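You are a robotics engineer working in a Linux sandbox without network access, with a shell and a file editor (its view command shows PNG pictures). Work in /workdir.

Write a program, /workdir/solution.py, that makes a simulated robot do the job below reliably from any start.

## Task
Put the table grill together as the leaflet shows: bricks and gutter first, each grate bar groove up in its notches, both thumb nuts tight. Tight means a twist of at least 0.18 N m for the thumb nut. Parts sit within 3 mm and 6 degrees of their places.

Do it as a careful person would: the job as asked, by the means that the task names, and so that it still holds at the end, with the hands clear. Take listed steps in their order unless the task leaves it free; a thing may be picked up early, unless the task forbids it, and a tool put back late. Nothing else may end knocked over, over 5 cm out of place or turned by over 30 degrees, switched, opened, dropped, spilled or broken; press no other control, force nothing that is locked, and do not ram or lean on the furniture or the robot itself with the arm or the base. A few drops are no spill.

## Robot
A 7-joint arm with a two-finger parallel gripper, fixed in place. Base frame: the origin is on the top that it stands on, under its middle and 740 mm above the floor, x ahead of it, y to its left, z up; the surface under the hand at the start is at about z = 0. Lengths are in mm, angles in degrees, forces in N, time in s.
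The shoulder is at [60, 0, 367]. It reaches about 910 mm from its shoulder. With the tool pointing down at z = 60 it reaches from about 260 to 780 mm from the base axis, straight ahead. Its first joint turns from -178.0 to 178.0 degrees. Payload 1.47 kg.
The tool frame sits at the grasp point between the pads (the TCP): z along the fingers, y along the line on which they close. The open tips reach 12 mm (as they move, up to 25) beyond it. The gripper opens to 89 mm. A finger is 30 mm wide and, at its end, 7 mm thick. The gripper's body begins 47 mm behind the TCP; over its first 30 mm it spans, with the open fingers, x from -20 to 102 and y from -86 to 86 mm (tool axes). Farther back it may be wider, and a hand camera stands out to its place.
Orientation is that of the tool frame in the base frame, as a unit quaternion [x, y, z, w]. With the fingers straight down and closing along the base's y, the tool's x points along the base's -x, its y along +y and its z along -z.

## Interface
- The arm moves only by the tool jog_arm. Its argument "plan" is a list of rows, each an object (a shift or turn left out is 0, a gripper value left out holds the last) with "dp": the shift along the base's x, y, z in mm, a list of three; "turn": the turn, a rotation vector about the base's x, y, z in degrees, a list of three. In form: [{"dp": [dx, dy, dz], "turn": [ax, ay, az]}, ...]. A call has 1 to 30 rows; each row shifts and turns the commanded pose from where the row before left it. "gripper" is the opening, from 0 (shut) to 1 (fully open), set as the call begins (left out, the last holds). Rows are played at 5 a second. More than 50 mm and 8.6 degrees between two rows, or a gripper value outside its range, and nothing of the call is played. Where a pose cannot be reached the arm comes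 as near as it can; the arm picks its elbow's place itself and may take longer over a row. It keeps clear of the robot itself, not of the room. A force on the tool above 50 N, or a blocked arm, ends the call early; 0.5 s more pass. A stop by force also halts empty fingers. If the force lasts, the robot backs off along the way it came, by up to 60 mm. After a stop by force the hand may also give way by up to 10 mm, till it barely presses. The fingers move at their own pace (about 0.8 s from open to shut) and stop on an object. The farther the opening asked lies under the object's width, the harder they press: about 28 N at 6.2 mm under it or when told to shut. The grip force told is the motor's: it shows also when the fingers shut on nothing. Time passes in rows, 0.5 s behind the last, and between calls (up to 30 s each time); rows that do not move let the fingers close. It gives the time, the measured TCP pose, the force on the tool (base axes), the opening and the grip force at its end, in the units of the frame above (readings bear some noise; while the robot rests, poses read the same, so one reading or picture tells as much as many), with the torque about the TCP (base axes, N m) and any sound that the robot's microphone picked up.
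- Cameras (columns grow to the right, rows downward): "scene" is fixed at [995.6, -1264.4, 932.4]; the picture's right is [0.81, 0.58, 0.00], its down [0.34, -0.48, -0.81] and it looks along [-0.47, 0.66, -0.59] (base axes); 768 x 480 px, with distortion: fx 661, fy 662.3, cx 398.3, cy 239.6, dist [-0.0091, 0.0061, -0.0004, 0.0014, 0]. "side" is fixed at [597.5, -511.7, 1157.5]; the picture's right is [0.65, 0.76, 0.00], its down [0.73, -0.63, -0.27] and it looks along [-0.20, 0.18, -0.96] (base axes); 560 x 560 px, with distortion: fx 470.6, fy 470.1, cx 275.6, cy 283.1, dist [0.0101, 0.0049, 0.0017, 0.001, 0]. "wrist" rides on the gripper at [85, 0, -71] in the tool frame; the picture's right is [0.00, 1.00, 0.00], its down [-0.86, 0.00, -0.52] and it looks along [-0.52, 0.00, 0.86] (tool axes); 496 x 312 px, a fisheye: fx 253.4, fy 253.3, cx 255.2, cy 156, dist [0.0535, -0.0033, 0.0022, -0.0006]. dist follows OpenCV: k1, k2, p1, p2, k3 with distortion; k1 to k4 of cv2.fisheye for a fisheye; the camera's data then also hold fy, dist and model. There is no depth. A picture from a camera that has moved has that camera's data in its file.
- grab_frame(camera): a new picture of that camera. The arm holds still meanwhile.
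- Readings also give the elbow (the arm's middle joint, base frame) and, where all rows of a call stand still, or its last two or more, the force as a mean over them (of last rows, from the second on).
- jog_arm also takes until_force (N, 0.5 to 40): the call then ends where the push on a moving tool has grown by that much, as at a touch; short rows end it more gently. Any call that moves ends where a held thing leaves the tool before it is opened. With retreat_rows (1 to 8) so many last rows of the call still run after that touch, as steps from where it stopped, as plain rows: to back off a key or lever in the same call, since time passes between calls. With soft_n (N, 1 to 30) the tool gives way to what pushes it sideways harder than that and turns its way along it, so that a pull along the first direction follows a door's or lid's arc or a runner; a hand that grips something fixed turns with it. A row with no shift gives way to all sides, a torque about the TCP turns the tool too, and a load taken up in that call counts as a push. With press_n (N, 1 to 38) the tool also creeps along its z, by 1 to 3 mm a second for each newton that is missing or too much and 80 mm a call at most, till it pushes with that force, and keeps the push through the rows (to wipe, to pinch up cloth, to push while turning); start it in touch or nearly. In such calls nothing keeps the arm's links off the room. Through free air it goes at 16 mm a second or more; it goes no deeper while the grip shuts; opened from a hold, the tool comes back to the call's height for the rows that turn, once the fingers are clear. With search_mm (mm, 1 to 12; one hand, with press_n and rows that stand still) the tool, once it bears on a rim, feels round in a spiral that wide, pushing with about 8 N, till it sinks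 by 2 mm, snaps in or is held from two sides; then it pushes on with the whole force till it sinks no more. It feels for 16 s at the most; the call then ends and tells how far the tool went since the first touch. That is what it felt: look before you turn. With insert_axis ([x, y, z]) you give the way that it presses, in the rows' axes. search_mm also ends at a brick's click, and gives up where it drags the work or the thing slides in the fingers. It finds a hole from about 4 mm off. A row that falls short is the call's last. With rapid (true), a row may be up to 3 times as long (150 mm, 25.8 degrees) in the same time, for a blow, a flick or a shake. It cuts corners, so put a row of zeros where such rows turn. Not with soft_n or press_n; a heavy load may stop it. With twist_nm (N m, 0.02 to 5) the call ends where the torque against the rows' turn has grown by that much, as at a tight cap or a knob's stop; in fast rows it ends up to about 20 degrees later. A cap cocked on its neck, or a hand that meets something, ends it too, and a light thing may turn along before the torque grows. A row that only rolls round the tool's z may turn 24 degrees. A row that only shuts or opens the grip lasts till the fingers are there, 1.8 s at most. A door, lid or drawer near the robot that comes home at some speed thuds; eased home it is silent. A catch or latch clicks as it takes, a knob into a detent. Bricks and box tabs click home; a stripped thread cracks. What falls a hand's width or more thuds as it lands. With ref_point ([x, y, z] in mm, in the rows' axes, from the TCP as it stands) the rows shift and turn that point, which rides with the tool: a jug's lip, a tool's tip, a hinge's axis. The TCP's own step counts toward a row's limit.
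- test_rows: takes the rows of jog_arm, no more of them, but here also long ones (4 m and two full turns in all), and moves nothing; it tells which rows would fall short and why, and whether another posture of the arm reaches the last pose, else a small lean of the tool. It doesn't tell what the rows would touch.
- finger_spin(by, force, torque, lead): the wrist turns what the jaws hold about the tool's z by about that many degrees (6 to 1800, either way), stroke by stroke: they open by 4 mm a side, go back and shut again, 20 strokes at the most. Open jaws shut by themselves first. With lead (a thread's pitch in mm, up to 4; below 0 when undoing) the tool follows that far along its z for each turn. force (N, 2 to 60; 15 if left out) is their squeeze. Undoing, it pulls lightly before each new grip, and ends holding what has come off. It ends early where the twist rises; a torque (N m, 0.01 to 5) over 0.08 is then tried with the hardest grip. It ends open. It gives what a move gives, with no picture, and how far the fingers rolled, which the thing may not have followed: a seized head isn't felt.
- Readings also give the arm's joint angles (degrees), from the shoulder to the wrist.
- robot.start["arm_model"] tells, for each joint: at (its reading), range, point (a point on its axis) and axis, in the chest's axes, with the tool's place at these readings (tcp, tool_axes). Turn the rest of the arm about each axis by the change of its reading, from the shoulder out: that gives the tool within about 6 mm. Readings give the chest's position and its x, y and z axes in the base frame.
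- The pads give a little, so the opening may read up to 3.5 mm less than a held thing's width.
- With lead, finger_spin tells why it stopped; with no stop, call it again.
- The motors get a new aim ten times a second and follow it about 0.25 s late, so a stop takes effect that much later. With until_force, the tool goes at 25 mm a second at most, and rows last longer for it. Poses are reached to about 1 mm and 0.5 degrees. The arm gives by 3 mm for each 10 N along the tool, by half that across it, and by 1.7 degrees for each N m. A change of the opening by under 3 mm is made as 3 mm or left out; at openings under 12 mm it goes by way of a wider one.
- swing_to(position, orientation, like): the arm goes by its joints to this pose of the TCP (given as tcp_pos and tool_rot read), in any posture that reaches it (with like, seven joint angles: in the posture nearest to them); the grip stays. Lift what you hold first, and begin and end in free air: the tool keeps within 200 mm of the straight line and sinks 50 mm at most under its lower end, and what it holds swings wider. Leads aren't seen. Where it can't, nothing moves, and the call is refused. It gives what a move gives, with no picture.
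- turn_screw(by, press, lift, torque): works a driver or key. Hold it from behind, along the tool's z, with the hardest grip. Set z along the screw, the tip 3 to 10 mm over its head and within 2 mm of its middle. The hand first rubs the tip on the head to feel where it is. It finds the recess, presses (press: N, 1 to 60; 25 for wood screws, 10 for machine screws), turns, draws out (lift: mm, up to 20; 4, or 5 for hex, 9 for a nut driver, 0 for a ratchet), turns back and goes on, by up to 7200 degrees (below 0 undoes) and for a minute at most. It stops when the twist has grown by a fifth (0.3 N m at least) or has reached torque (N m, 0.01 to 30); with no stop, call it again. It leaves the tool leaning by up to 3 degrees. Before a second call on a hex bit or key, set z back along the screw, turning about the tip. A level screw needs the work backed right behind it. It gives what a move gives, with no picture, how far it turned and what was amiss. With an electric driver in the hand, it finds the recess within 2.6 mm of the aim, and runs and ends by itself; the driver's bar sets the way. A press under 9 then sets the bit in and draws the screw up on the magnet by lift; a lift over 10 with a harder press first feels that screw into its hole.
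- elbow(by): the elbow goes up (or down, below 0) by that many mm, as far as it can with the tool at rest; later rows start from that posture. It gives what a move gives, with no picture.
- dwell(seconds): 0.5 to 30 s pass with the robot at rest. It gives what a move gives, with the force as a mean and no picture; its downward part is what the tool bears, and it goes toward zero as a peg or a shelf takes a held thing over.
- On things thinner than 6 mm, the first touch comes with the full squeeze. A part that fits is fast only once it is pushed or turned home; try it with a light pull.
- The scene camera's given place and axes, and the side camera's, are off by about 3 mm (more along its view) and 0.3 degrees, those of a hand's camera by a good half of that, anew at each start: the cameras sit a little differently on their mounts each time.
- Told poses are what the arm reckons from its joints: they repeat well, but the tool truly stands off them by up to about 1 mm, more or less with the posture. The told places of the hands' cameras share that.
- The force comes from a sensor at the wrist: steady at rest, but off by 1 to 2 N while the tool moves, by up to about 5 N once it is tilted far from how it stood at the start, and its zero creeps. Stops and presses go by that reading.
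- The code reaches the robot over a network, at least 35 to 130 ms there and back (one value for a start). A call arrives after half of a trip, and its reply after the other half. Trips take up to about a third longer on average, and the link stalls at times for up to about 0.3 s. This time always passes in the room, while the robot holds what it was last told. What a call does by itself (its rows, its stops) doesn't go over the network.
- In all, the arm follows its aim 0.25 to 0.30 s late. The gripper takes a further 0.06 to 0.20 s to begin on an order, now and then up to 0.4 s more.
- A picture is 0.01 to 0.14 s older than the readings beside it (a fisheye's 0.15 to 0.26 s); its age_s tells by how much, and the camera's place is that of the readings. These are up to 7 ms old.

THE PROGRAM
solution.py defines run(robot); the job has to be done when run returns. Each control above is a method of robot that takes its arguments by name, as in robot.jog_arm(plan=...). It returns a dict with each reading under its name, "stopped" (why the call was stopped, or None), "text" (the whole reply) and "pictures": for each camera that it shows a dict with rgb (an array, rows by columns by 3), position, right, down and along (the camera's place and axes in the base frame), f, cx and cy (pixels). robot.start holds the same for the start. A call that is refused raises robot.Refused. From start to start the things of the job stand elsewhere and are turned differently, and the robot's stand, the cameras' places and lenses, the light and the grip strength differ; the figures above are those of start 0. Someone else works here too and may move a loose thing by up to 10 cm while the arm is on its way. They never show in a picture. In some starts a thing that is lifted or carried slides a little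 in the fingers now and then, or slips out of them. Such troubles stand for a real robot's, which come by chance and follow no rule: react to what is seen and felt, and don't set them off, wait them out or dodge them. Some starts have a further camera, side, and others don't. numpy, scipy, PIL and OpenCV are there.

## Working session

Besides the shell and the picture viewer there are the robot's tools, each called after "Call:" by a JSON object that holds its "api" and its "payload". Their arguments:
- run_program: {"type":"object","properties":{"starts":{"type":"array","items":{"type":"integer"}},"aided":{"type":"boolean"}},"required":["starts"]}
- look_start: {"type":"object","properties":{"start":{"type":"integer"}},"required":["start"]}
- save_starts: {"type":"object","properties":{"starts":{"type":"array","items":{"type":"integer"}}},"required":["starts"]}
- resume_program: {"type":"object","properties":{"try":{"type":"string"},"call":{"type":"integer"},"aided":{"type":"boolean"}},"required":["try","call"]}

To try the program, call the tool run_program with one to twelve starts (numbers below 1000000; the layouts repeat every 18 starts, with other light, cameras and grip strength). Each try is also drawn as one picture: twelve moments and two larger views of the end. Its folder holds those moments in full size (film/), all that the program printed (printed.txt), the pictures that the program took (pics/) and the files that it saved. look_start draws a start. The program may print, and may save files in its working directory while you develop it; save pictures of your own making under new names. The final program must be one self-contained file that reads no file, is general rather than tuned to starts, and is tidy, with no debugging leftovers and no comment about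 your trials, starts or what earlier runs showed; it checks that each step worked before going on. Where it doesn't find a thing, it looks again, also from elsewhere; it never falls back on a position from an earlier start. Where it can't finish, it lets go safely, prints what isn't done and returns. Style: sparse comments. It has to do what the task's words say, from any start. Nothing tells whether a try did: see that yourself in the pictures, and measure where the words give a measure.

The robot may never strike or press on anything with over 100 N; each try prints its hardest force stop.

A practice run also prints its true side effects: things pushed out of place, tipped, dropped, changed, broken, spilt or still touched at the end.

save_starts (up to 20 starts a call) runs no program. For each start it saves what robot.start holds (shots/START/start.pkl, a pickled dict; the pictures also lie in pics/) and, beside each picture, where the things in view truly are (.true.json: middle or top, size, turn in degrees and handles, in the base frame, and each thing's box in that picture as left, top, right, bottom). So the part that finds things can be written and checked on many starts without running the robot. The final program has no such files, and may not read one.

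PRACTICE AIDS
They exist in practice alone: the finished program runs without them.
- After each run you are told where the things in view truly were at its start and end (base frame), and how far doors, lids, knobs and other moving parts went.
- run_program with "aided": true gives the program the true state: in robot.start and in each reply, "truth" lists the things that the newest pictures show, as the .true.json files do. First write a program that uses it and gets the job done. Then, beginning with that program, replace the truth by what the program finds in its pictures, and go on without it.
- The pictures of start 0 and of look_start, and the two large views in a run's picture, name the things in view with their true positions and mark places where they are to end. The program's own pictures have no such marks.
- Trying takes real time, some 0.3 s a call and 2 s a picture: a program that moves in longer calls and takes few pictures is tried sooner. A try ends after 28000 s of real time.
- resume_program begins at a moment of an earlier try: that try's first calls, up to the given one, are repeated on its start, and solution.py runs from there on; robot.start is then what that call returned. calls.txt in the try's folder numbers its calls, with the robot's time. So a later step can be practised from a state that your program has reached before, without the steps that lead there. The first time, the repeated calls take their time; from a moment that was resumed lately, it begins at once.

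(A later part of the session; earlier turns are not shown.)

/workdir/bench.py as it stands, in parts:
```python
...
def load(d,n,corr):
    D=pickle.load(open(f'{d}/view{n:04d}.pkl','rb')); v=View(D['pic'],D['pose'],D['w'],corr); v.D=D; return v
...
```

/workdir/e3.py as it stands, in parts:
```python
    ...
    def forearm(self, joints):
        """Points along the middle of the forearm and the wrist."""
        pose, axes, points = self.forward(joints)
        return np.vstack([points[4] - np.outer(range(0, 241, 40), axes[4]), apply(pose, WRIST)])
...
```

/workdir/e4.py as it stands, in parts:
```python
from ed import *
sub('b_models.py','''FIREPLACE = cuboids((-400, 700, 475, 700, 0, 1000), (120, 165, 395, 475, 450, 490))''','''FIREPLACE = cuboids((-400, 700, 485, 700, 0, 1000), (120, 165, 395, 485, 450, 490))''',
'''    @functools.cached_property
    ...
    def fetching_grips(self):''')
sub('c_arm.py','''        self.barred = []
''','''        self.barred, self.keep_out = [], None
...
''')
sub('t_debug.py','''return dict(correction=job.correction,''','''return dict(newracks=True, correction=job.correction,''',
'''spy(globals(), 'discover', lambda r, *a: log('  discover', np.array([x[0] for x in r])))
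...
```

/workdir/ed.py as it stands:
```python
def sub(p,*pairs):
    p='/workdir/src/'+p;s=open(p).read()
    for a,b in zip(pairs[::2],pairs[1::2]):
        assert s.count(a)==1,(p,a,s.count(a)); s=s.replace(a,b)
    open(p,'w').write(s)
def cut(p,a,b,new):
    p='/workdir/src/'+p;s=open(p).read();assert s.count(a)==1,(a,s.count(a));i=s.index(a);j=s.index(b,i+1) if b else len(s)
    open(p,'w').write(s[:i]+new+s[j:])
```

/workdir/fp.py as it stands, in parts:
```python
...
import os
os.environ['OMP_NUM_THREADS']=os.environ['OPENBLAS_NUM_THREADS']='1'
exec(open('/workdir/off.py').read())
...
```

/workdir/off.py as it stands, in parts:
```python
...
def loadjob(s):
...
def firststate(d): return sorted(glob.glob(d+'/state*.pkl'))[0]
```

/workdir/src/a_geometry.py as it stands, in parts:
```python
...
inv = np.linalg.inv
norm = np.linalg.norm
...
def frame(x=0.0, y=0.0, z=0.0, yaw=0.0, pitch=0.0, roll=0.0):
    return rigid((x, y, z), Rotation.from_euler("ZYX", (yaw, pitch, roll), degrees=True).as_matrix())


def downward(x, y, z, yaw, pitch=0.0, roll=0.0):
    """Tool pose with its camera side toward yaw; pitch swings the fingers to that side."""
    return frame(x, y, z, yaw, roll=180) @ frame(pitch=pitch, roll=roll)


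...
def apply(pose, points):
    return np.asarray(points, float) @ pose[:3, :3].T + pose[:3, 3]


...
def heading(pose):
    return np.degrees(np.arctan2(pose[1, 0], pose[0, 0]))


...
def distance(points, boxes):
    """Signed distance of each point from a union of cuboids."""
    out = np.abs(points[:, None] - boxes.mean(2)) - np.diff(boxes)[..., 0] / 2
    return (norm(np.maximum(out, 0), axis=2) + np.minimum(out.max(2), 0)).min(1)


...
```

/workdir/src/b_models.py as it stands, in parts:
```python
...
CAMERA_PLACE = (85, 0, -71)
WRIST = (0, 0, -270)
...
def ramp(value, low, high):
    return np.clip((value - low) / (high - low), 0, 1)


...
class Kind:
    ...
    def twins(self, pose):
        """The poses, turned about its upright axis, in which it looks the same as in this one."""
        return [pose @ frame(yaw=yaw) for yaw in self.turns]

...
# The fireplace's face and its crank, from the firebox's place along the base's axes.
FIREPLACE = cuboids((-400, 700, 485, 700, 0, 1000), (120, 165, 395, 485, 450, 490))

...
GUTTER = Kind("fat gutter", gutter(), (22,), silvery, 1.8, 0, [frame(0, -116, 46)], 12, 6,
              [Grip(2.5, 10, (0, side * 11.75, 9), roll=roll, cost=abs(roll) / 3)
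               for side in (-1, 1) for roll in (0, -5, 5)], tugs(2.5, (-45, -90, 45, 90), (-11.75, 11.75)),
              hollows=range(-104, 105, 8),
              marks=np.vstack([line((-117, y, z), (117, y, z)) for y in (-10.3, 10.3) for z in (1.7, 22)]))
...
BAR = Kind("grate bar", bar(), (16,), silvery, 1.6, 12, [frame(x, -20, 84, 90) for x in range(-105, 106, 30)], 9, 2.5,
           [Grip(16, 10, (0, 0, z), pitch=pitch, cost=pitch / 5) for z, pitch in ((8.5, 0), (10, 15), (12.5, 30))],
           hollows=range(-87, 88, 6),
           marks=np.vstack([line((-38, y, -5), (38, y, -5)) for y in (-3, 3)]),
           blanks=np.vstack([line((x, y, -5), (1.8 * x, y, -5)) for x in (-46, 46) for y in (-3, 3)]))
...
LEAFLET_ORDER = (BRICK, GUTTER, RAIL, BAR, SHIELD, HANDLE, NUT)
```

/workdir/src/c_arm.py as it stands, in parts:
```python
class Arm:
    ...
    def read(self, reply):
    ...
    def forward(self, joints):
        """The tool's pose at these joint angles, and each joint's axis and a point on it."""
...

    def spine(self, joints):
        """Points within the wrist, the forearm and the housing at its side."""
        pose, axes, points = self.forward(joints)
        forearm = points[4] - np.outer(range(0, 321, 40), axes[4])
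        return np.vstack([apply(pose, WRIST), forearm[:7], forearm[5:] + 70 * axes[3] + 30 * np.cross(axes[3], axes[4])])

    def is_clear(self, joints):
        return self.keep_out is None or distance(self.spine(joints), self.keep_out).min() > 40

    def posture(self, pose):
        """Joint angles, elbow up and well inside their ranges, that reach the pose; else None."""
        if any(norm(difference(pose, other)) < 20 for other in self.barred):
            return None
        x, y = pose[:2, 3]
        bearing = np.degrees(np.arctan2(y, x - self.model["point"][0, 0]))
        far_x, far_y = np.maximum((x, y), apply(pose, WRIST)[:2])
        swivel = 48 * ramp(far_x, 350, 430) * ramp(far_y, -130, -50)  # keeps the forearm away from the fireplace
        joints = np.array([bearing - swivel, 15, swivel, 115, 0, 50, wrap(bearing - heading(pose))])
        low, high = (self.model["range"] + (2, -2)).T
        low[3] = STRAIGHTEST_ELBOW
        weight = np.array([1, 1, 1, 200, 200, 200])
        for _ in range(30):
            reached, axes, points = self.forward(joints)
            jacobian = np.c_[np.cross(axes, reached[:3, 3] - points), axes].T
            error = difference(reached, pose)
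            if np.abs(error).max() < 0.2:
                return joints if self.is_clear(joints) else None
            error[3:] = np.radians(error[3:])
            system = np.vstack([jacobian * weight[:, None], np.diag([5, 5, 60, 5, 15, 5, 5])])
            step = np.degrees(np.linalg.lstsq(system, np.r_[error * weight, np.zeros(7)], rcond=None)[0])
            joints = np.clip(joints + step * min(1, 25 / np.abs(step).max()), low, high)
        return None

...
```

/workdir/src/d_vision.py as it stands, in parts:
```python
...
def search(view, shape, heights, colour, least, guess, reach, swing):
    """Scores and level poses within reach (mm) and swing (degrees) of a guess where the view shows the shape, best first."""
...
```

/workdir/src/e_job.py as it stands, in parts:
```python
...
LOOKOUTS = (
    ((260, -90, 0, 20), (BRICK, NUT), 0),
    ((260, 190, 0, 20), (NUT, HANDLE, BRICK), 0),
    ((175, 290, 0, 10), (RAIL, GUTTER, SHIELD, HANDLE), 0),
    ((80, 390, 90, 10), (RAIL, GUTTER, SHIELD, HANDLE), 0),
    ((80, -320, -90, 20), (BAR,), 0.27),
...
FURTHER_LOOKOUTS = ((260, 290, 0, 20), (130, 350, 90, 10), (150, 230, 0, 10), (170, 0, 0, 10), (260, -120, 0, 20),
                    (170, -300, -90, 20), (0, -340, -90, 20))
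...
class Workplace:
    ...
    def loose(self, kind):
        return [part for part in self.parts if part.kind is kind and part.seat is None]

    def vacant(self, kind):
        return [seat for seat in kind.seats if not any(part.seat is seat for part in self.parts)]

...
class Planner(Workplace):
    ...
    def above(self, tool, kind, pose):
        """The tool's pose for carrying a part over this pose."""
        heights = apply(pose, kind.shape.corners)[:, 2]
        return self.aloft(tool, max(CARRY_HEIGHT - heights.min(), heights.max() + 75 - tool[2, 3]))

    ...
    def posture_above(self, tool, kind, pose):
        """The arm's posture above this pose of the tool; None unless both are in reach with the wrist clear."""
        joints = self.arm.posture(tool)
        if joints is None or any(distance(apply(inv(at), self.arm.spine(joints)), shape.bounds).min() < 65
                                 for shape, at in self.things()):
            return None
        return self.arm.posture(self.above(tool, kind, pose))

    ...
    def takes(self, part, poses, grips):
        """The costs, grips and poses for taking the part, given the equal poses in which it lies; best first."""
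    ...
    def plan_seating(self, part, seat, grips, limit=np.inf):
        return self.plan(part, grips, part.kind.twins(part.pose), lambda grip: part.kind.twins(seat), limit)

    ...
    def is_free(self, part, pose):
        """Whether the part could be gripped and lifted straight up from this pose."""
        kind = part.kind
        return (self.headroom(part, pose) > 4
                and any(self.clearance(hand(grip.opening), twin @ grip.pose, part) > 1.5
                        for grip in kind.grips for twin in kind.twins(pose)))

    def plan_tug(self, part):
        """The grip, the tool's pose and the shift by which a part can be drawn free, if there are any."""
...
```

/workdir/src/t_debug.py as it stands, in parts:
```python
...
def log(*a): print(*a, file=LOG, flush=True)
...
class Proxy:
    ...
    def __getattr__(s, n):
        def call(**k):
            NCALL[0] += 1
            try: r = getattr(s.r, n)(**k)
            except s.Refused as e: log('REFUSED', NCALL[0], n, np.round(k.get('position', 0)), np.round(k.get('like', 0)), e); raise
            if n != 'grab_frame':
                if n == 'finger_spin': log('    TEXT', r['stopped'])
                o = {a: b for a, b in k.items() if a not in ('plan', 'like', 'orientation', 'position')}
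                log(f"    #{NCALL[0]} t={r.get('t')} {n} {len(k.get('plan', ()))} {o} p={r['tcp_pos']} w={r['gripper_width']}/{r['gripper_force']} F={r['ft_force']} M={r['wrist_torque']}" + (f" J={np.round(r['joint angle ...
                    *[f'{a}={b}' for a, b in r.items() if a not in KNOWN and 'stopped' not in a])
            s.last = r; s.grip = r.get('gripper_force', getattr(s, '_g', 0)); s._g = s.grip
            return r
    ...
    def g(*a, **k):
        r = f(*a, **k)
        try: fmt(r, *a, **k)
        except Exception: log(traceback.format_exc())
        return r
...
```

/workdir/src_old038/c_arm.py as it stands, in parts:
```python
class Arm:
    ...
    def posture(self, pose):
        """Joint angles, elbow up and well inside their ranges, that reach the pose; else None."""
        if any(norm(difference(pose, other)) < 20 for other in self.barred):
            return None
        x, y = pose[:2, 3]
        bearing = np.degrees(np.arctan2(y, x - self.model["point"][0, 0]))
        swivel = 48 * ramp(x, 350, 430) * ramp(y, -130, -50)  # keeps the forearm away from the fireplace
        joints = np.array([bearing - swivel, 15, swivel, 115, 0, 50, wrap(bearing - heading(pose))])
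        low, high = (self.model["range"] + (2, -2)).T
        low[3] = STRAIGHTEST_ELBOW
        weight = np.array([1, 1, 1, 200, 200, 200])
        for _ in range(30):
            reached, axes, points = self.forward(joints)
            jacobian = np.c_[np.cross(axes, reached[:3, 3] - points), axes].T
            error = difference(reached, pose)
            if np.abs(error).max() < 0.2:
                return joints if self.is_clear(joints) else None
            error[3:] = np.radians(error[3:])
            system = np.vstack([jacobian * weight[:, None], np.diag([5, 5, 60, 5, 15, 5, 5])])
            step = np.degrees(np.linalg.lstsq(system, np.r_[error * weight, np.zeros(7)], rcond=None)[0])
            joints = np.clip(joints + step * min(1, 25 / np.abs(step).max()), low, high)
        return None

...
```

```bash
cd /workdir && cat > rs.py <<'EOF'
"""real slips during ordinary carries"""
import glob,re,collections
R=collections.defaultdict(list)
for d in sorted(glob.glob('/workdir/runs/0*')):
    try: L=open(d+'/log.txt').read().split('\n')
    except OSError: continue
    kind=None;g=None;lie=False
    for i,l in enumerate(L):
        m=re.match(r'  plan (.*?) (grip|None)',l)
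        if m: kind=m.group(1)
        if l.startswith('SIGHT'): lie=True
        if 'THERE' in l: lie=False
        q=re.search(r't=(\S+) (\w+).* p=(\[.*?\])',l)
        if q and "'gripper': 0.0}" in l: g=(float(q.group(1)),eval(q.group(3)))
        if q and 'left the tool' in l and g and not lie:
            p=eval(q.group(3));R[kind].append(f"{q.group(2)[0]}{((p[0]-g[1][0])**2+(p[1]-g[1][1])**2)**.5:.0f}/{p[2]-g[1][2]:.0f}")
for k,v in R.items(): print(k,len(v),' '.join(v))
EOF
python rs.py
```

```text
firebrick 24 j1/24 j0/24 s56/160 s136/172 j0/24 j0/35 s243/160 s210/158 j1/24 j0/153 j1/24 j0/24 j1/155 j0/156 s146/159 s135/160 s138/159 s199/156 s223/160 j1/25 s201/156 s113/160 s129/172 j204/55
notched rail 3 j0/24 j0/115 s136/166
grate bar 17 j399/137 j0/23 j0/133 j1/140 j0/24 j0/144 j0/24 j1/25 j0/134 j1/124 j1/118 j0/108 j0/24 j0/146 j1/107 j1/148 j1/102
handle 6 j1/31 j1/155 s177/154 j1/119 j0/156 j0/155
fat gutter 4 j2/22 j1/147 j1/24 j1/122
thumb nut 2 s1/154 j0/156
```

```bash
cd /workdir && ls shots/*/pics/*side.png | wc -l; cat > /tmp/m.py <<'EOF'
import cv2,glob,numpy as np
F=[f for s in (1,2,11,12,0,3,8,9,10) for f in glob.glob(f'/workdir/shots/{s}/pics/*side.png')][:6];print(F)
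ims=[cv2.imread(f) for f in F];ims=[cv2.resize(i,(560,560)) for i in ims]
cv2.imwrite('/workdir/v/a.png',np.vstack([np.hstack(ims[:3]),np.hstack(ims[3:6])]))
EOF
rm -f v/a.png; python /tmp/m.py
```

```text
18
['/workdir/shots/1/pics/000_side.png', '/workdir/shots/2/pics/000_side.png', '/workdir/shots/11/pics/000_side.png', '/workdir/shots/12/pics/000_side.png', '/workdir/shots/0/pics/000_side.png', '/workdir/shots/3/pics/000_side.png']
```

View /workdir/v/a.png

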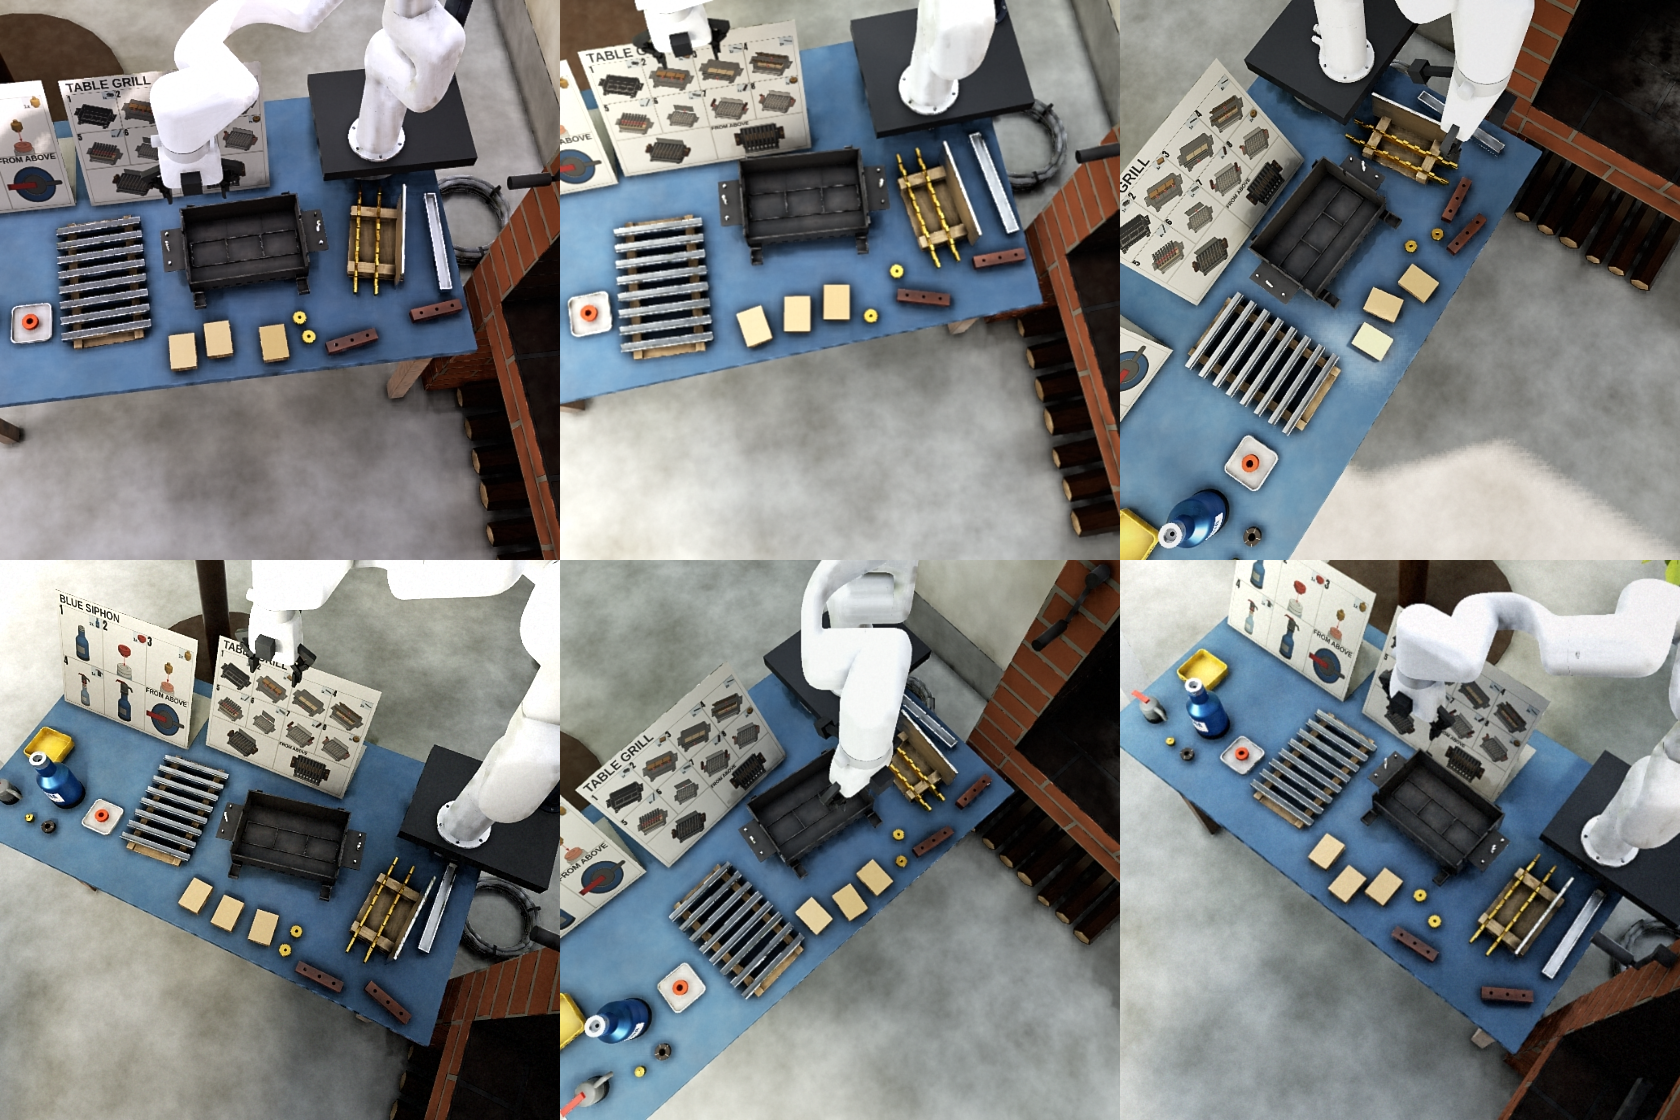

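```bash
cd /workdir && cat > /tmp/m.py <<'EOF'
import json,numpy as np,cv2
def ray(f,px):
    c=json.load(open(f));c=c.get('camera',c) if isinstance(c.get('camera'),dict) else c
    K=np.array([[c['f'],0,c['cx']],[0,c.get('fy',c['f']),c['cy']],[0,0,1.]])
    u=cv2.undistortPoints(np.array([[px]],float),K,np.array(c['dist'],float))[0,0]
    d=u[0]*np.array(c['right'])+u[1]*np.array(c['down'])+np.array(c['along']);return np.array(c['position']),d/np.linalg.norm(d)
for s,a,b,box in ((1,(508,182),(553,12),(268,-323)),(2,(517,156),(510,12),(236,-309))):
    R=[ray(f'/workdir/shots/{s}/pics/000_side.json',a),ray(f'/workdir/shots/{s}/pics/000_scene.json',b)]
    A=sum(np.eye(3)-np.outer(d,d) for p,d in R);p=np.linalg.solve(A,sum((np.eye(3)-np.outer(d,d))@p for p,d in R));print(s,p.round(),(p[:2]-box).round(),[np.linalg.norm(np.cross(p-q,d)).round() for q,d in R])
for s,a,box in ((11,(1395-1120,68),(228,-363)),(0,(477,80),(253,-296)),(3,(1593-1120,940-560),(223,-356)),(12,(533,935-560),(247,-365))):
    q,d=ray(f'/workdir/shots/{s}/pics/000_side.json',a);p=q+d*(470-q[2])/d[2];print(s,p.round(),(p[:2]-box).round())
EOF
python /tmp/m.py; python lean2.py 042_start11,042_start12 | grep -v "^\[" | head -24; grep -n "#10[3-6] \|#12[0-3] " runs/042_start11/log.txt runs/042_start12/log.txt | cut -c1-260
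```

```text
1 [400. 107. 462.] [132. 430.] [np.float64(1.0), np.float64(1.0)]
2 [343.  98. 427.] [107. 407.] [np.float64(57.0), np.float64(57.0)]
11 [ 306. -187.  470.] [ 78. 176.]
0 [403. 114. 470.] [150. 410.]
3 [414.  55. 470.] [191. 411.]
12 [415.  51. 470.] [168. 416.]
042_start11 #182  [-27.  45.  11.] [-51.  -3.  48. 143.  35.  46.  65.]
042_start11 #194  [-37.  44.  19.] [-41.  -0.  38. 144.  35.  41. -24.]
042_start12 #126  [-11.  64.  12.] [-57.  -6.  50. 142.  21.  77. 155.]
042_start12 #496  [-35.  78. -26.] [ -48.    6.   41.  133.   10.   60. -149.]
042_start11 #181  [-120.   82.    9.] [-40.  23.  37. 140.  19.  25.  72.]
042_start11 #201  [-138.   79.   28.] [-37.  25.  35. 144.  28.  17. -26.]
042_start11 #167  [-130.   90.   27.] [-43.  24.  39. 145.  20.  19.  70.]
042_start11 #199  [-173.   95.   15.] [-35.  33.  33. 143.  26.  11. -27.]
042_start11 #175  [-163.  102.    6.] [-37.  32.  33. 140.  16.  16.  71.]
042_start11 #108 LEANT [-92.  90. -55.] [-49.  23.  46. 126.   6.  81. 172.]
042_start11 #105  [-93.  90. -56.] [-48.  23.  45. 125.   7.  81. 172.]
042_start11 #120  [-86.  78. -78.] [-46.  20.  44. 120.  12.  78. 172.]
042_start12 #134  [-175.   -5.  112.] [ 11.  17.  -6. 161.  92.  22. -83.]
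042_start11 #267  [ -5. 110. -52.] [ -34.   -9.   19.  137.    5.   53. -136.]
042_start12 #119  [-127.  120.   31.] [-46.  26.  38. 144.   2.  48. 166.]
runs/042_start11/log.txt:238:    #104 t=181.4 jog_arm 3 {'gripper': np.float64(0.47297297297297297)} p=[311.0, -149.3, 191.6] w=41.6/0.2 F=[0.0, 0.3, 0.3] M=[-0.07, 0.04, -0.05] 
runs/042_start11/log.txt:239:    #105 t=188.0 swing_to 0 {} p=[361.6, 48.0, 192.3] w=41.6/0.0 F=[-0.2, 0.0, -0.3] M=[0.0, -0.04, 0.05] J=[-48  23  45 125   7  81 172] 
runs/042_start11/log.txt:240:    #106 t=192.5 jog_arm 27 {'until_force': 8} p=[378.4, 35.1, 104.8] w=41.6/0.1 F=[-0.4, 0.0, -0.3] M=[-0.01, -0.05, 0.05] stopped in row 20: the arm was blocked (forearm on something outside); the forearm leant on something, up t
runs/042_start11/log.txt:262:    #120 t=229.1 swing_to 0 {} p=[421.4, 56.8, 218.2] w=11.5/0.0 F=[-0.1, -0.2, -0.1] M=[0.02, -0.03, 0.02] J=[-46  20  44 120  12  78 172]  hardest press of base, trunk or arm so far=52 N stops so far=1
runs/042_start11/log.txt:263:    #121 t=234.2 jog_arm 30 {'until_force': 8} p=[425.2, 49.7, 117.3] w=11.5/0.1 F=[0.0, -0.3, -0.4] M=[0.05, -0.01, 0.02] stopped in row 23: the arm was blocked (forearm on something outside); the forearm leant on something, up to
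runs/042_start11/log.txt:264:    #122 t=235.2 jog_arm 2 {} p=[441.7, 43.3, 147.1] w=11.5/0.1 F=[-0.2, 0.0, -0.2] M=[0.01, -0.04, 0.03]  hardest press of base, trunk or arm so far=53 N stops so far=2
runs/042_start11/log.txt:265:    #123 t=236.6 jog_arm 4 {} p=[420.7, 56.1, 218.3] w=11.5/0.0 F=[0.0, 0.2, 0.1] M=[-0.04, -0.04, 0.05]  hardest press of base, trunk or arm so far=53 N stops so far=2
runs/042_start12/log.txt:222:    #103 t=172.5 jog_arm 3 {} p=[460.4, -427.2, 60.4] w=54.0/27.9 F=[0.4, -0.5, -1.7] M=[0.08, 0.06, 0.0] 
runs/042_start12/log.txt:223:    #104 t=174.1 jog_arm 5 {} p=[460.9, -428.0, 192.1] w=54.0/27.7 F=[0.2, -0.7, -2.0] M=[0.09, 0.04, -0.01] 
runs/042_start12/log.txt:225:    #105 t=176.3 swing_to 0 {} p=[230.8, -286.4, 193.1] w=54.0/28.2 F=[0.0, -0.3, -1.5] M=[0.05, 0.0, 0.01] J=[-55 -12  -5 155  -2  38  21] 
runs/042_start12/log.txt:226:    #106 t=177.4 jog_arm 2 {} p=[231.1, -286.7, 193.0] w=54.0/27.8 F=[0.0, -0.3, -1.5] M=[0.04, -0.01, 0.01] 
runs/042_start12/log.txt:249:    #120 t=204.5 jog_arm 2 {'until_force': 8} p=[317.0, 37.1, 64.4] w=12.8/0.0 F=[0.0, -0.5, 0.1] M=[0.04, 0.0, -0.02] 
runs/042_start12/log.txt:250:    #121 t=207.5 jog_arm 12 {'until_force': 5} p=[299.1, 37.5, 34.7] w=12.8/0.1 F=[-0.2, -0.6, 0.3] M=[0.06, -0.05, -0.03] 
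runs/042_start12/log.txt:251:    #122 t=209.0 jog_arm 3 {'gripper': 0.0} p=[298.9, 37.6, 34.6] w=2.9/24.7 F=[-0.2, -0.8, 0.3] M=[0.09, -0.01, -0.02] 
runs/042_start12/log.txt:252:    #123 t=213.0 jog_arm 17 {'until_force': 8} p=[346.9, 35.8, 36.5] w=2.9/24.9 F=[-0.3, -0.7, 0.1] M=[0.08, -0.1, -0.03]  the forearm leant on something, up to 20 N=
```

```bash
cd /workdir && cat > solution.py <<'EOF'
def run(robot):
    print(robot.start['joint angles'], robot.start['tcp_pos'], robot.start['elbow'])
    robot.grab_frame(camera='scene'); robot.grab_frame(camera='side')
EOF
```

```text
(no output)
```

Call:
{"api": "resume_program", "payload": {"try": "042_start12", "call": 123}}

```text
start 12: the program ran to its end; ended at 213 s after 2 calls; force stops 0; side effects: tg gutter is still touched; parrilla crank is still touched; picture: runs/043_start12/film.png
truly, at the start (base frame, mm): grill firebox middle [267.0, -361.0, 58.0], turned 101.0 degrees; firebrick middle [468.0, -519.0, 11.0], turned 177.0 degrees; firebrick middle [474.0, -428.0, 11.0], turned -179.0 degrees; firebrick middle [469.0, -335.0, 11.0], turned -172.0 degrees; fat gutter middle [243.0, 25.0, 11.0], turned 179.0 degrees; notched rail middle [309.0, -122.0, 20.0], turned 174.0 degrees; notched rail middle [314.0, -77.0, 20.0], turned 174.0 degrees; wind shield middle [319.0, -32.0, 50.0], turned 174.0 degrees; grate bar middle [399.0, -674.0, 18.0], turned -175.0 degrees; grate bar middle [364.0, -677.0, 18.0], turned -175.0 degrees; grate bar middle [328.0, -680.0, 18.0], turned -175.0 degrees; grate bar middle [292.0, -683.0, 18.0], turned -175.0 degrees; grate bar middle [256.0, -686.0, 18.0], turned -175.0 degrees; grate bar middle [220.0, -689.0, 18.0], turned -175.0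 degrees; grate bar middle [184.0, -692.0, 18.0], turned -175.0 degrees; grate bar middle [148.0, -695.0, 18.0], turned -175.0 degrees
truly, at the end (base frame, mm): grill firebox middle [267.0, -361.0, 58.0], turned 101.0 degrees; firebrick middle [247.0, -366.0, 40.0], turned 101.0 degrees; firebrick middle [262.0, -442.0, 40.0], turned -79.0 degrees; firebrick middle [232.0, -288.0, 40.0], turned 101.0 degrees; fat gutter middle [291.0, 26.0, 13.0], turned 179.0 degrees; notched rail middle [309.0, -122.0, 20.0], turned 174.0 degrees; notched rail middle [314.0, -77.0, 20.0], turned 174.0 degrees; wind shield middle [319.0, -32.0, 50.0], turned 174.0 degrees; grate bar middle [399.0, -674.0, 18.0], turned -175.0 degrees; grate bar middle [364.0, -677.0, 18.0], turned -175.0 degrees; grate bar middle [328.0, -680.0, 18.0], turned -175.0 degrees; grate bar middle [292.0, -683.0, 18.0], turned -175.0 degrees; grate bar middle [256.0, -686.0, 18.0], turned -175.0 degrees; grate bar middle [220.0, -689.0, 18.0], turned -175.0 degrees; grate bar middle [184.0, -692.0, 18.0], turned -175.0 degrees; grate bar middle [148.0, -695.0, 18.0], turned -175.0 degrees
[27.0, 30.4, -19.6, 136.5, 19.5, 46.8, 171.3] [346.9, 36.1, 36.4] [238.1, 71.0, 595.1]
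```

Call:
{"api": "resume_program", "payload": {"try": "041_start2", "call": 244}}

```text
start 2: the program ran to its end; ended at 399 s after 2 calls; force stops 0; side effects: parrilla crank is still touched; tg nut1 was dropped, not set down; tg nut2 was dropped, not set down; picture: runs/044_start2/film.png
truly, at the start (base frame, mm): grill firebox middle [256.0, -311.0, 58.0], turned 85.0 degrees; firebrick middle [479.0, -464.0, 11.0], turned -171.0 degrees; firebrick middle [471.0, -371.0, 11.0], turned 169.0 degrees; firebrick middle [463.0, -285.0, 11.0], turned 168.0 degrees; fat gutter middle [268.0, 108.0, 11.0], turned -174.0 degrees; notched rail middle [302.0, -72.0, 20.0], turned -174.0 degrees; notched rail middle [297.0, -27.0, 20.0], turned -174.0 degrees; wind shield middle [292.0, 18.0, 50.0], turned -174.0 degrees; grate bar middle [476.0, -646.0, 18.0], turned 176.0 degrees; grate bar middle [440.0, -644.0, 18.0], turned 176.0 degrees; grate bar middle [405.0, -641.0, 18.0], turned 176.0 degrees; grate bar middle [369.0, -639.0, 18.0], turned 176.0 degrees; grate bar middle [333.0, -636.0, 18.0], turned 176.0 degrees; grate bar middle [297.0, -634.0, 18.0], turned 176.0 degrees; grate bar middle [261.0, -631.0, 18.0], turned 176.0 degrees; grate bar middle [225.0, -629.0, 18.0], turned 176.0 degrees
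truly, at the end (base frame, mm): grill firebox middle [256.0, -311.0, 58.0], turned 85.0 degrees; firebrick middle [479.0, -464.0, 11.0], turned -171.0 degrees; firebrick middle [471.0, -371.0, 11.0], turned 169.0 degrees; firebrick middle [463.0, -285.0, 11.0], turned 168.0 degrees; fat gutter middle [268.0, 108.0, 11.0], turned -174.0 degrees; notched rail middle [302.0, -72.0, 20.0], turned -174.0 degrees; notched rail middle [297.0, -27.0, 20.0], turned -174.0 degrees; wind shield middle [292.0, 18.0, 50.0], turned -174.0 degrees; grate bar middle [476.0, -646.0, 18.0], turned 176.0 degrees; grate bar middle [440.0, -644.0, 18.0], turned 176.0 degrees; grate bar middle [405.0, -641.0, 18.0], turned 176.0 degrees; grate bar middle [369.0, -639.0, 18.0], turned 176.0 degrees; grate bar middle [333.0, -636.0, 18.0], turned 176.0 degrees; grate bar middle [297.0, -634.0, 18.0], turned 176.0 degrees; grate bar middle [261.0, -631.0, 18.0], turned 176.0 degrees; grate bar middle [225.0, -629.0, 18.0], turned 176.0 degrees
[9.4, 49.7, -5.4, 106.2, -36.5, 75.6, 154.1] [435.3, -116.9, 50.7] [314.8, 37.0, 516.1]
```

```bash
cd /workdir && cat > t.py <<'EOF'
exec(open("/workdir/off.py").read())
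job=loadjob(pickle.load(open('runs/042_start11/state0093.pkl','rb')));part=job.loose(GUTTER)[0];arm=job.arm
print(job.box[:3,3],part.pose[:3,3],heading(part.pose),job.area)
for cost,grip,take in job.takes(part,GUTTER.twins(part.pose),GUTTER.grips)[:8]:
    tool=take@grip.pose;ko=arm.keep_out;arm.keep_out=None
    j=arm.posture(tool);k=arm.posture(job.above(tool,GUTTER,take));arm.keep_out=ko
    print(round(cost,1),round(heading(tool)),*[(x.round(),distance(arm.spine(x),ko).min().round(),distance(arm.spine(x),ko).argmin() if 0 else np.argmin([distance(p[None],ko)[0] for p in arm.spine(x)])) if x is not None else None for x in (j,k)],job.posture_above(tool,GUTTER,take) is not None)
EOF
python t.py; sed -n 1,30p off.py | cut -c1-200
```

```text
[ 227.68 -362.62    0.05] [345.44  49.87  -0.  ] -4.672496847748161 [[ 129.05  524.52]
 [-763.65   72.6 ]]
2.0 -5 (array([ 12.,  20.,   0., 162.,   0.,  -2.,  17.]), np.float64(12.0), np.int64(11)) (array([ -3., -18.,   0., 162.,  40.,  44., -29.]), np.float64(53.0), np.int64(11)) False
2.0 175 (array([  12.,   20.,    0.,  162.,    0.,   -2., -163.]), np.float64(12.0), np.int64(11)) None False
2.1 -5 (array([  9.,  21.,  12., 157.,  60.,   0., -36.]), np.float64(-6.0), np.int64(8)) (array([ -3., -18.,   0., 163.,  40.,  44., -29.]), np.float64(53.0), np.int64(11)) False
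2.3 175 None None False
5.2 -5 (array([ 11.,  20.,  -4., 157., -43.,   5.,  55.]), np.float64(21.0), np.int64(11)) (array([ -3., -17.,   0., 162.,  40.,  45., -29.]), np.float64(53.0), np.int64(11)) False
5.2 175 (array([  11.,   20.,   -4.,  157.,  -43.,    5., -125.]), np.float64(22.0), np.int64(11)) None False
18.0 175 (array([   7.,   20.,   -6.,  158.,  -48.,    4., -126.]), np.float64(39.0), np.int64(11)) None False
18.0 -5 (array([  7.,  20.,  -6., 158., -49.,   4.,  54.]), np.float64(39.0), np.int64(11)) (array([ -4., -19.,   0., 163.,  31.,  43., -24.]), np.float64(52.0), np.int64(11)) False
exec(open('/workdir/dev.py').read().split("if __name__")[0])
def loadjob(s):
    if isinstance(s,str): s=pickle.load(open(s,'rb'))
    job=Job.__new__(Job);arm=job.arm=Arm.__new__(Arm);arm.model,arm.chest=s['model'],s['chest'];arm.aim=arm.pose=s['aim'];arm.barred=[];arm.keep_out=None;arm.joints=arm.posture(s['aim']);job.misses=[]
    job.correction, job.box, job.area = s['correction'], s['box'], s['area']
    job.parts = [Part(LEAFLET_ORDER[k], p, None if q is None else min(LEAFLET_ORDER[k].seats, key=lambda x: norm(x - q))) for k, p, q in s['parts']]
    if s.get('newracks'): job.racks=[(BAR_RACK if k else RAIL_RACK,p) for k,p in s['racks']]
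    else:
        R=[r if isinstance(r,tuple) else (False,r) for r in s['racks']]
        if not any(k for k,_ in R): R+=[(True,p.pose) for p in job.loose(BAR)]
        R=R[:11];job.racks=[]
        for shape,k in ((RAIL_RACK,False),(BAR_RACK,True)):
            P=[p for a,p in R if a==k]
            if P: job.racks.append((shape,frame(*np.mean(P,0)[:2,3],0,heading(P[0]))))
    arm.keep_out=FIREPLACE+job.box[:3,3:]
    return job
def firststate(d): return sorted(glob.glob(d+'/state*.pkl'))[0]
```

```bash
cd /workdir && cat > t.py <<'EOF'
exec(open("/workdir/off.py").read())
exec(open('/tmp/m.py').read().split('for s,a,b')[0])
q,d=ray('/workdir/shots/2/pics/000_side.json',(517,156));t2=q+d*(465-q[2])/d[2];print(t2)
for r,j,tip in (('041_start2',[9.4,49.7,-5.4,106.2,-36.5,75.6,154.1],t2),('042_start12',[27,30.4,-19.6,136.5,19.5,46.8,171.3],np.array([415,51,470.]))):
    job=loadjob(firststate('runs/'+r));arm=job.arm;R,A,P=arm.forward(np.array(j));ax=np.array([A[4],A[3],np.cross(A[4],A[3])])
    print(r,ax@(tip-P[4]),ax@(tip+(0,80,0)-P[4]),P[4],P[3],[round(distance(p[None],arm.keep_out)[0]) for p in arm.spine(np.array(j))])
EOF
python t.py; cat > /tmp/m2.py <<'EOF'
import cv2,glob,numpy as np
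ims=[cv2.resize(cv2.imread(f),None,fx=1,fy=1) for r in ('043_start12','044_start2') for f in sorted(glob.glob(f'/workdir/runs/{r}/pics/*.png'))[-2:]]
ims=[cv2.resize(i,(int(i.shape[1]*480/i.shape[0]),480)) for i in ims]
rows=[np.hstack(ims[:2]),np.hstack(ims[2:])];w=min(r.shape[1] for r in rows)
cv2.imwrite('/workdir/v/a.png',np.vstack([r[:,:w] for r in rows]))
EOF
rm -f v/a.png; python /tmp/m2.py
```

```text
[409.72 100.65 465.  ]
041_start2 [-257.54   56.97   -4.72] [-259.38  136.34    5.12] [526.67  38.79 236.75] [314.53  37.15 516.6 ] [111, 138, 137, 136, 135, 100, 68, 50, 49, 12, -16, 21]
042_start12 [-172.47  -28.48   54.86] [-181.94   49.18   71.58] [405.87  46.75 287.08] [238.02  71.05 594.61] [88, 74, 69, 65, 48, 11, 16, 37, -11, -16, -21, -26]
```

View /workdir/v/a.png

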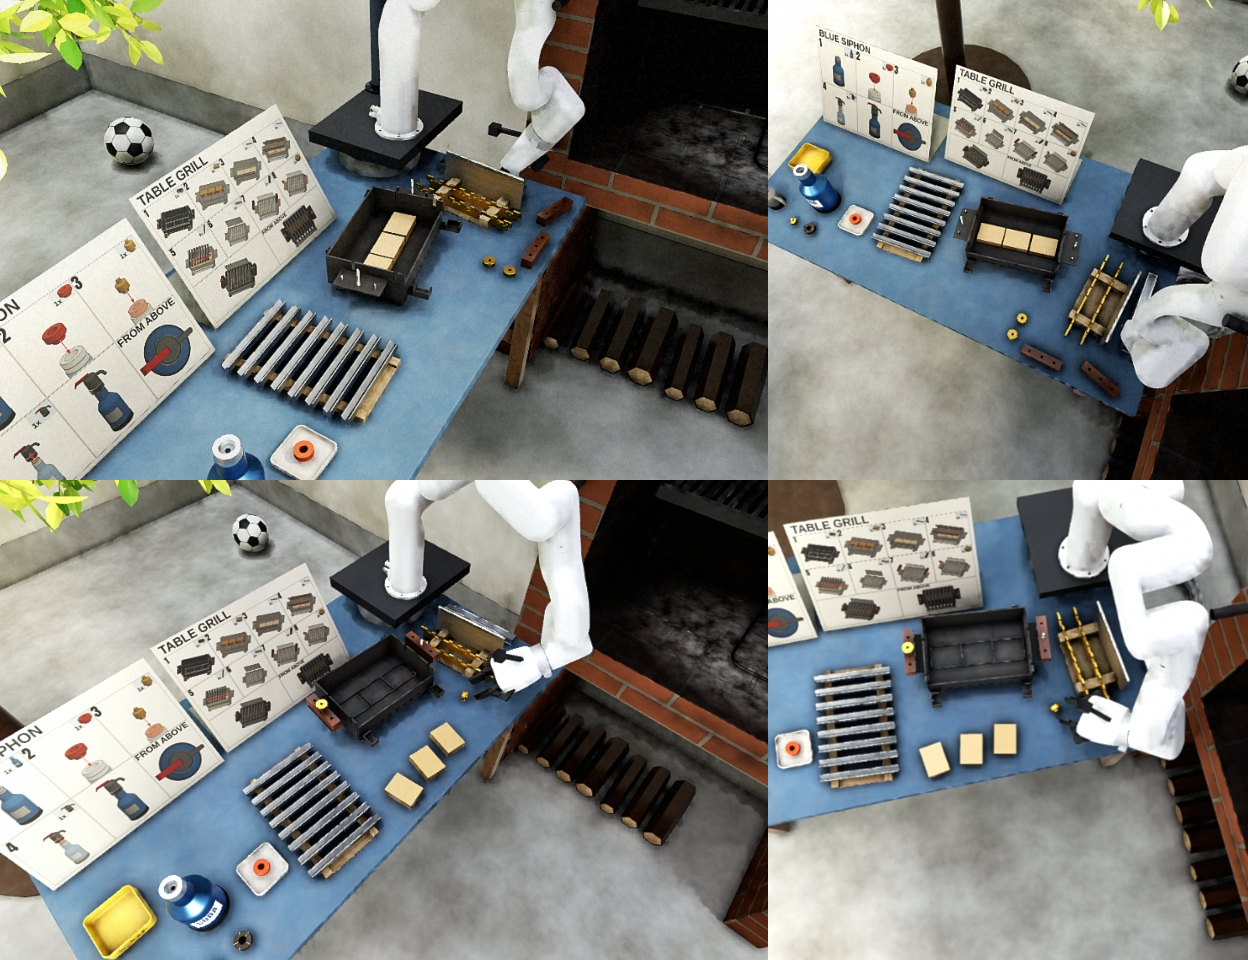

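```bash
cd /workdir && python - <<'EOF'
from ed import *
cut('c_arm.py','    def spine(self, joints):','    def posture(self, pose):','''    def spine(self, joints):
        """Points within the wrist and the forearm."""
        pose, axes, points = self.forward(joints)
        return np.vstack([apply(pose, WRIST), points[4] - np.outer(range(0, 281, 35), axes[4])])

    def is_clear(self, joints):
        return self.keep_out is None or distance(self.spine(joints), self.keep_out).min() > 45

''')
sub('c_arm.py','''        far_x, far_y = np.maximum((x, y), apply(pose, WRIST)[:2])
        swivel = 48 * ramp(far_x, 350, 430) * ramp(far_y, -130, -50)''','''        swivel = 48 * ramp(x, 350, 430) * ramp(y, -130, -50)''')
sub('b_models.py','(120, 165, 395, 485, 450, 490)','(115, 195, 395, 485, 445, 485)')
sub('t_debug.py',''' + (f" J={np.round(r['joint angles']).astype(int)}" if n == 'swing_to' else '')''',''' + (f" J={np.round(r['joint angles']).astype(int)}" if n == 'swing_to' or r['tcp_pos'][1] > -170 else '')''')
EOF
cat > reg.py <<'EOF'
"""offline plans of the ordinary job for each layout"""
import os
os.environ['OMP_NUM_THREADS']=os.environ['OPENBLAS_NUM_THREADS']='1'
exec(open('/workdir/off.py').read())
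def one(L):
    for d in sorted(glob.glob('/workdir/runs/0[34]*'),reverse=True):
        if int(d.split('start')[1])%18==L and os.path.exists(d+'/log.txt') and re.search(r'PREPARED.*\[0, 0, 0, 0, 0, 0, 0\]',open(d+'/log.txt').read()): break
    else: return f'{L} no state'
    job=loadjob(firststate(d));arm=job.arm;out=[];ko=arm.keep_out
    looks=''.join('x' if arm.posture(downward(*(job.box[:2,3]+(x,y)),305,yaw,pitch)@inv(frame(*CAMERA_PLACE))) is None else '.' for (x,y,yaw,pitch) in [l[0] for l in LOOKOUTS]+[np.add(l[0],(-40,-30,0,0)) for l in LOOKOUTS]+list(FURTHER_LOOKOUTS))
    for kind in LEAFLET_ORDER:
        while job.vacant(kind):
            seat=job.vacant(kind)[0];part=max(job.loose(kind),key=lambda e:norm(e.pose[:2,3]))
            if kind.tugs and not job.is_free(part,part.pose):
                tug=job.plan_tug(part)
                if tug:
                    J=[arm.posture(p) for p in (tug[1],tug[2]@tug[1])];part.pose=tug[2]@part.pose
                    out.append(f'tug-{kind.name[-3:]}'+''.join('(None)' if j is None else f'({j[6]:.0f},{distance(arm.spine(j),ko).min():.0f})' for j in J))
                else: out.append(f'NOTUG-{kind.name[-3:]}')
            plan=job.plan_seating(part,seat,kind.grips)
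            if plan is None: out.append('NONE-'+kind.name)
            else:
                tool=plan.take@plan.grip.pose;J=[arm.posture(p) for p in (tool,job.above(tool,kind,plan.take))];m=min(distance(arm.spine(j),ko).min() for j in J)
                if m<75 or kind.grips.index(plan.grip)>1 and kind is not BAR: out.append(f'{kind.name[-3:]}{kind.grips.index(plan.grip)}({J[0][6]:.0f},{m:.0f})')
                arm.joints=job.posture_above(job.box@plan.goal@inv(plan.grip.held),kind,job.box@plan.goal)
            part.seat=seat
    return f'{L} {looks} '+' '.join(out)
import re
from multiprocessing import Pool
with Pool(2) as p: print(*p.map(one,range(18),1),sep='\n')
EOF
time python reg.py
```

```text
0 ................. tug-ter(18,91)(47,88) ter3(26,68)
1 ................. ter0(26,64) dle0(140,58)
2 ................. dle0(151,59)
3 ................. tug-ter(7,57)(42,62) ter3(15,60) dle0(105,61)
4 ................. 
5 ................. ter3(19,56)
6 ................. ick3(125,354) ter3(20,69) dle0(138,69)
7 ................. 
8 ................. ter3(23,54) dle0(145,72)
9 ................. ter3(29,78)
10 ................. 
11 ................. ter3(17,59) eld2(-12,103)
12 ................. tug-ter(9,84)(46,77) ter3(11,82)
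13 ................. ter0(28,61) dle0(135,70)
14 ................. ter3(24,93) eld2(10,118)
15 ................. ter3(11,73)
16 ................. ter3(20,66)
17 ................. ter3(30,67)
real	0m25.803s
user	0m49.859s
sys	0m0.136s
```

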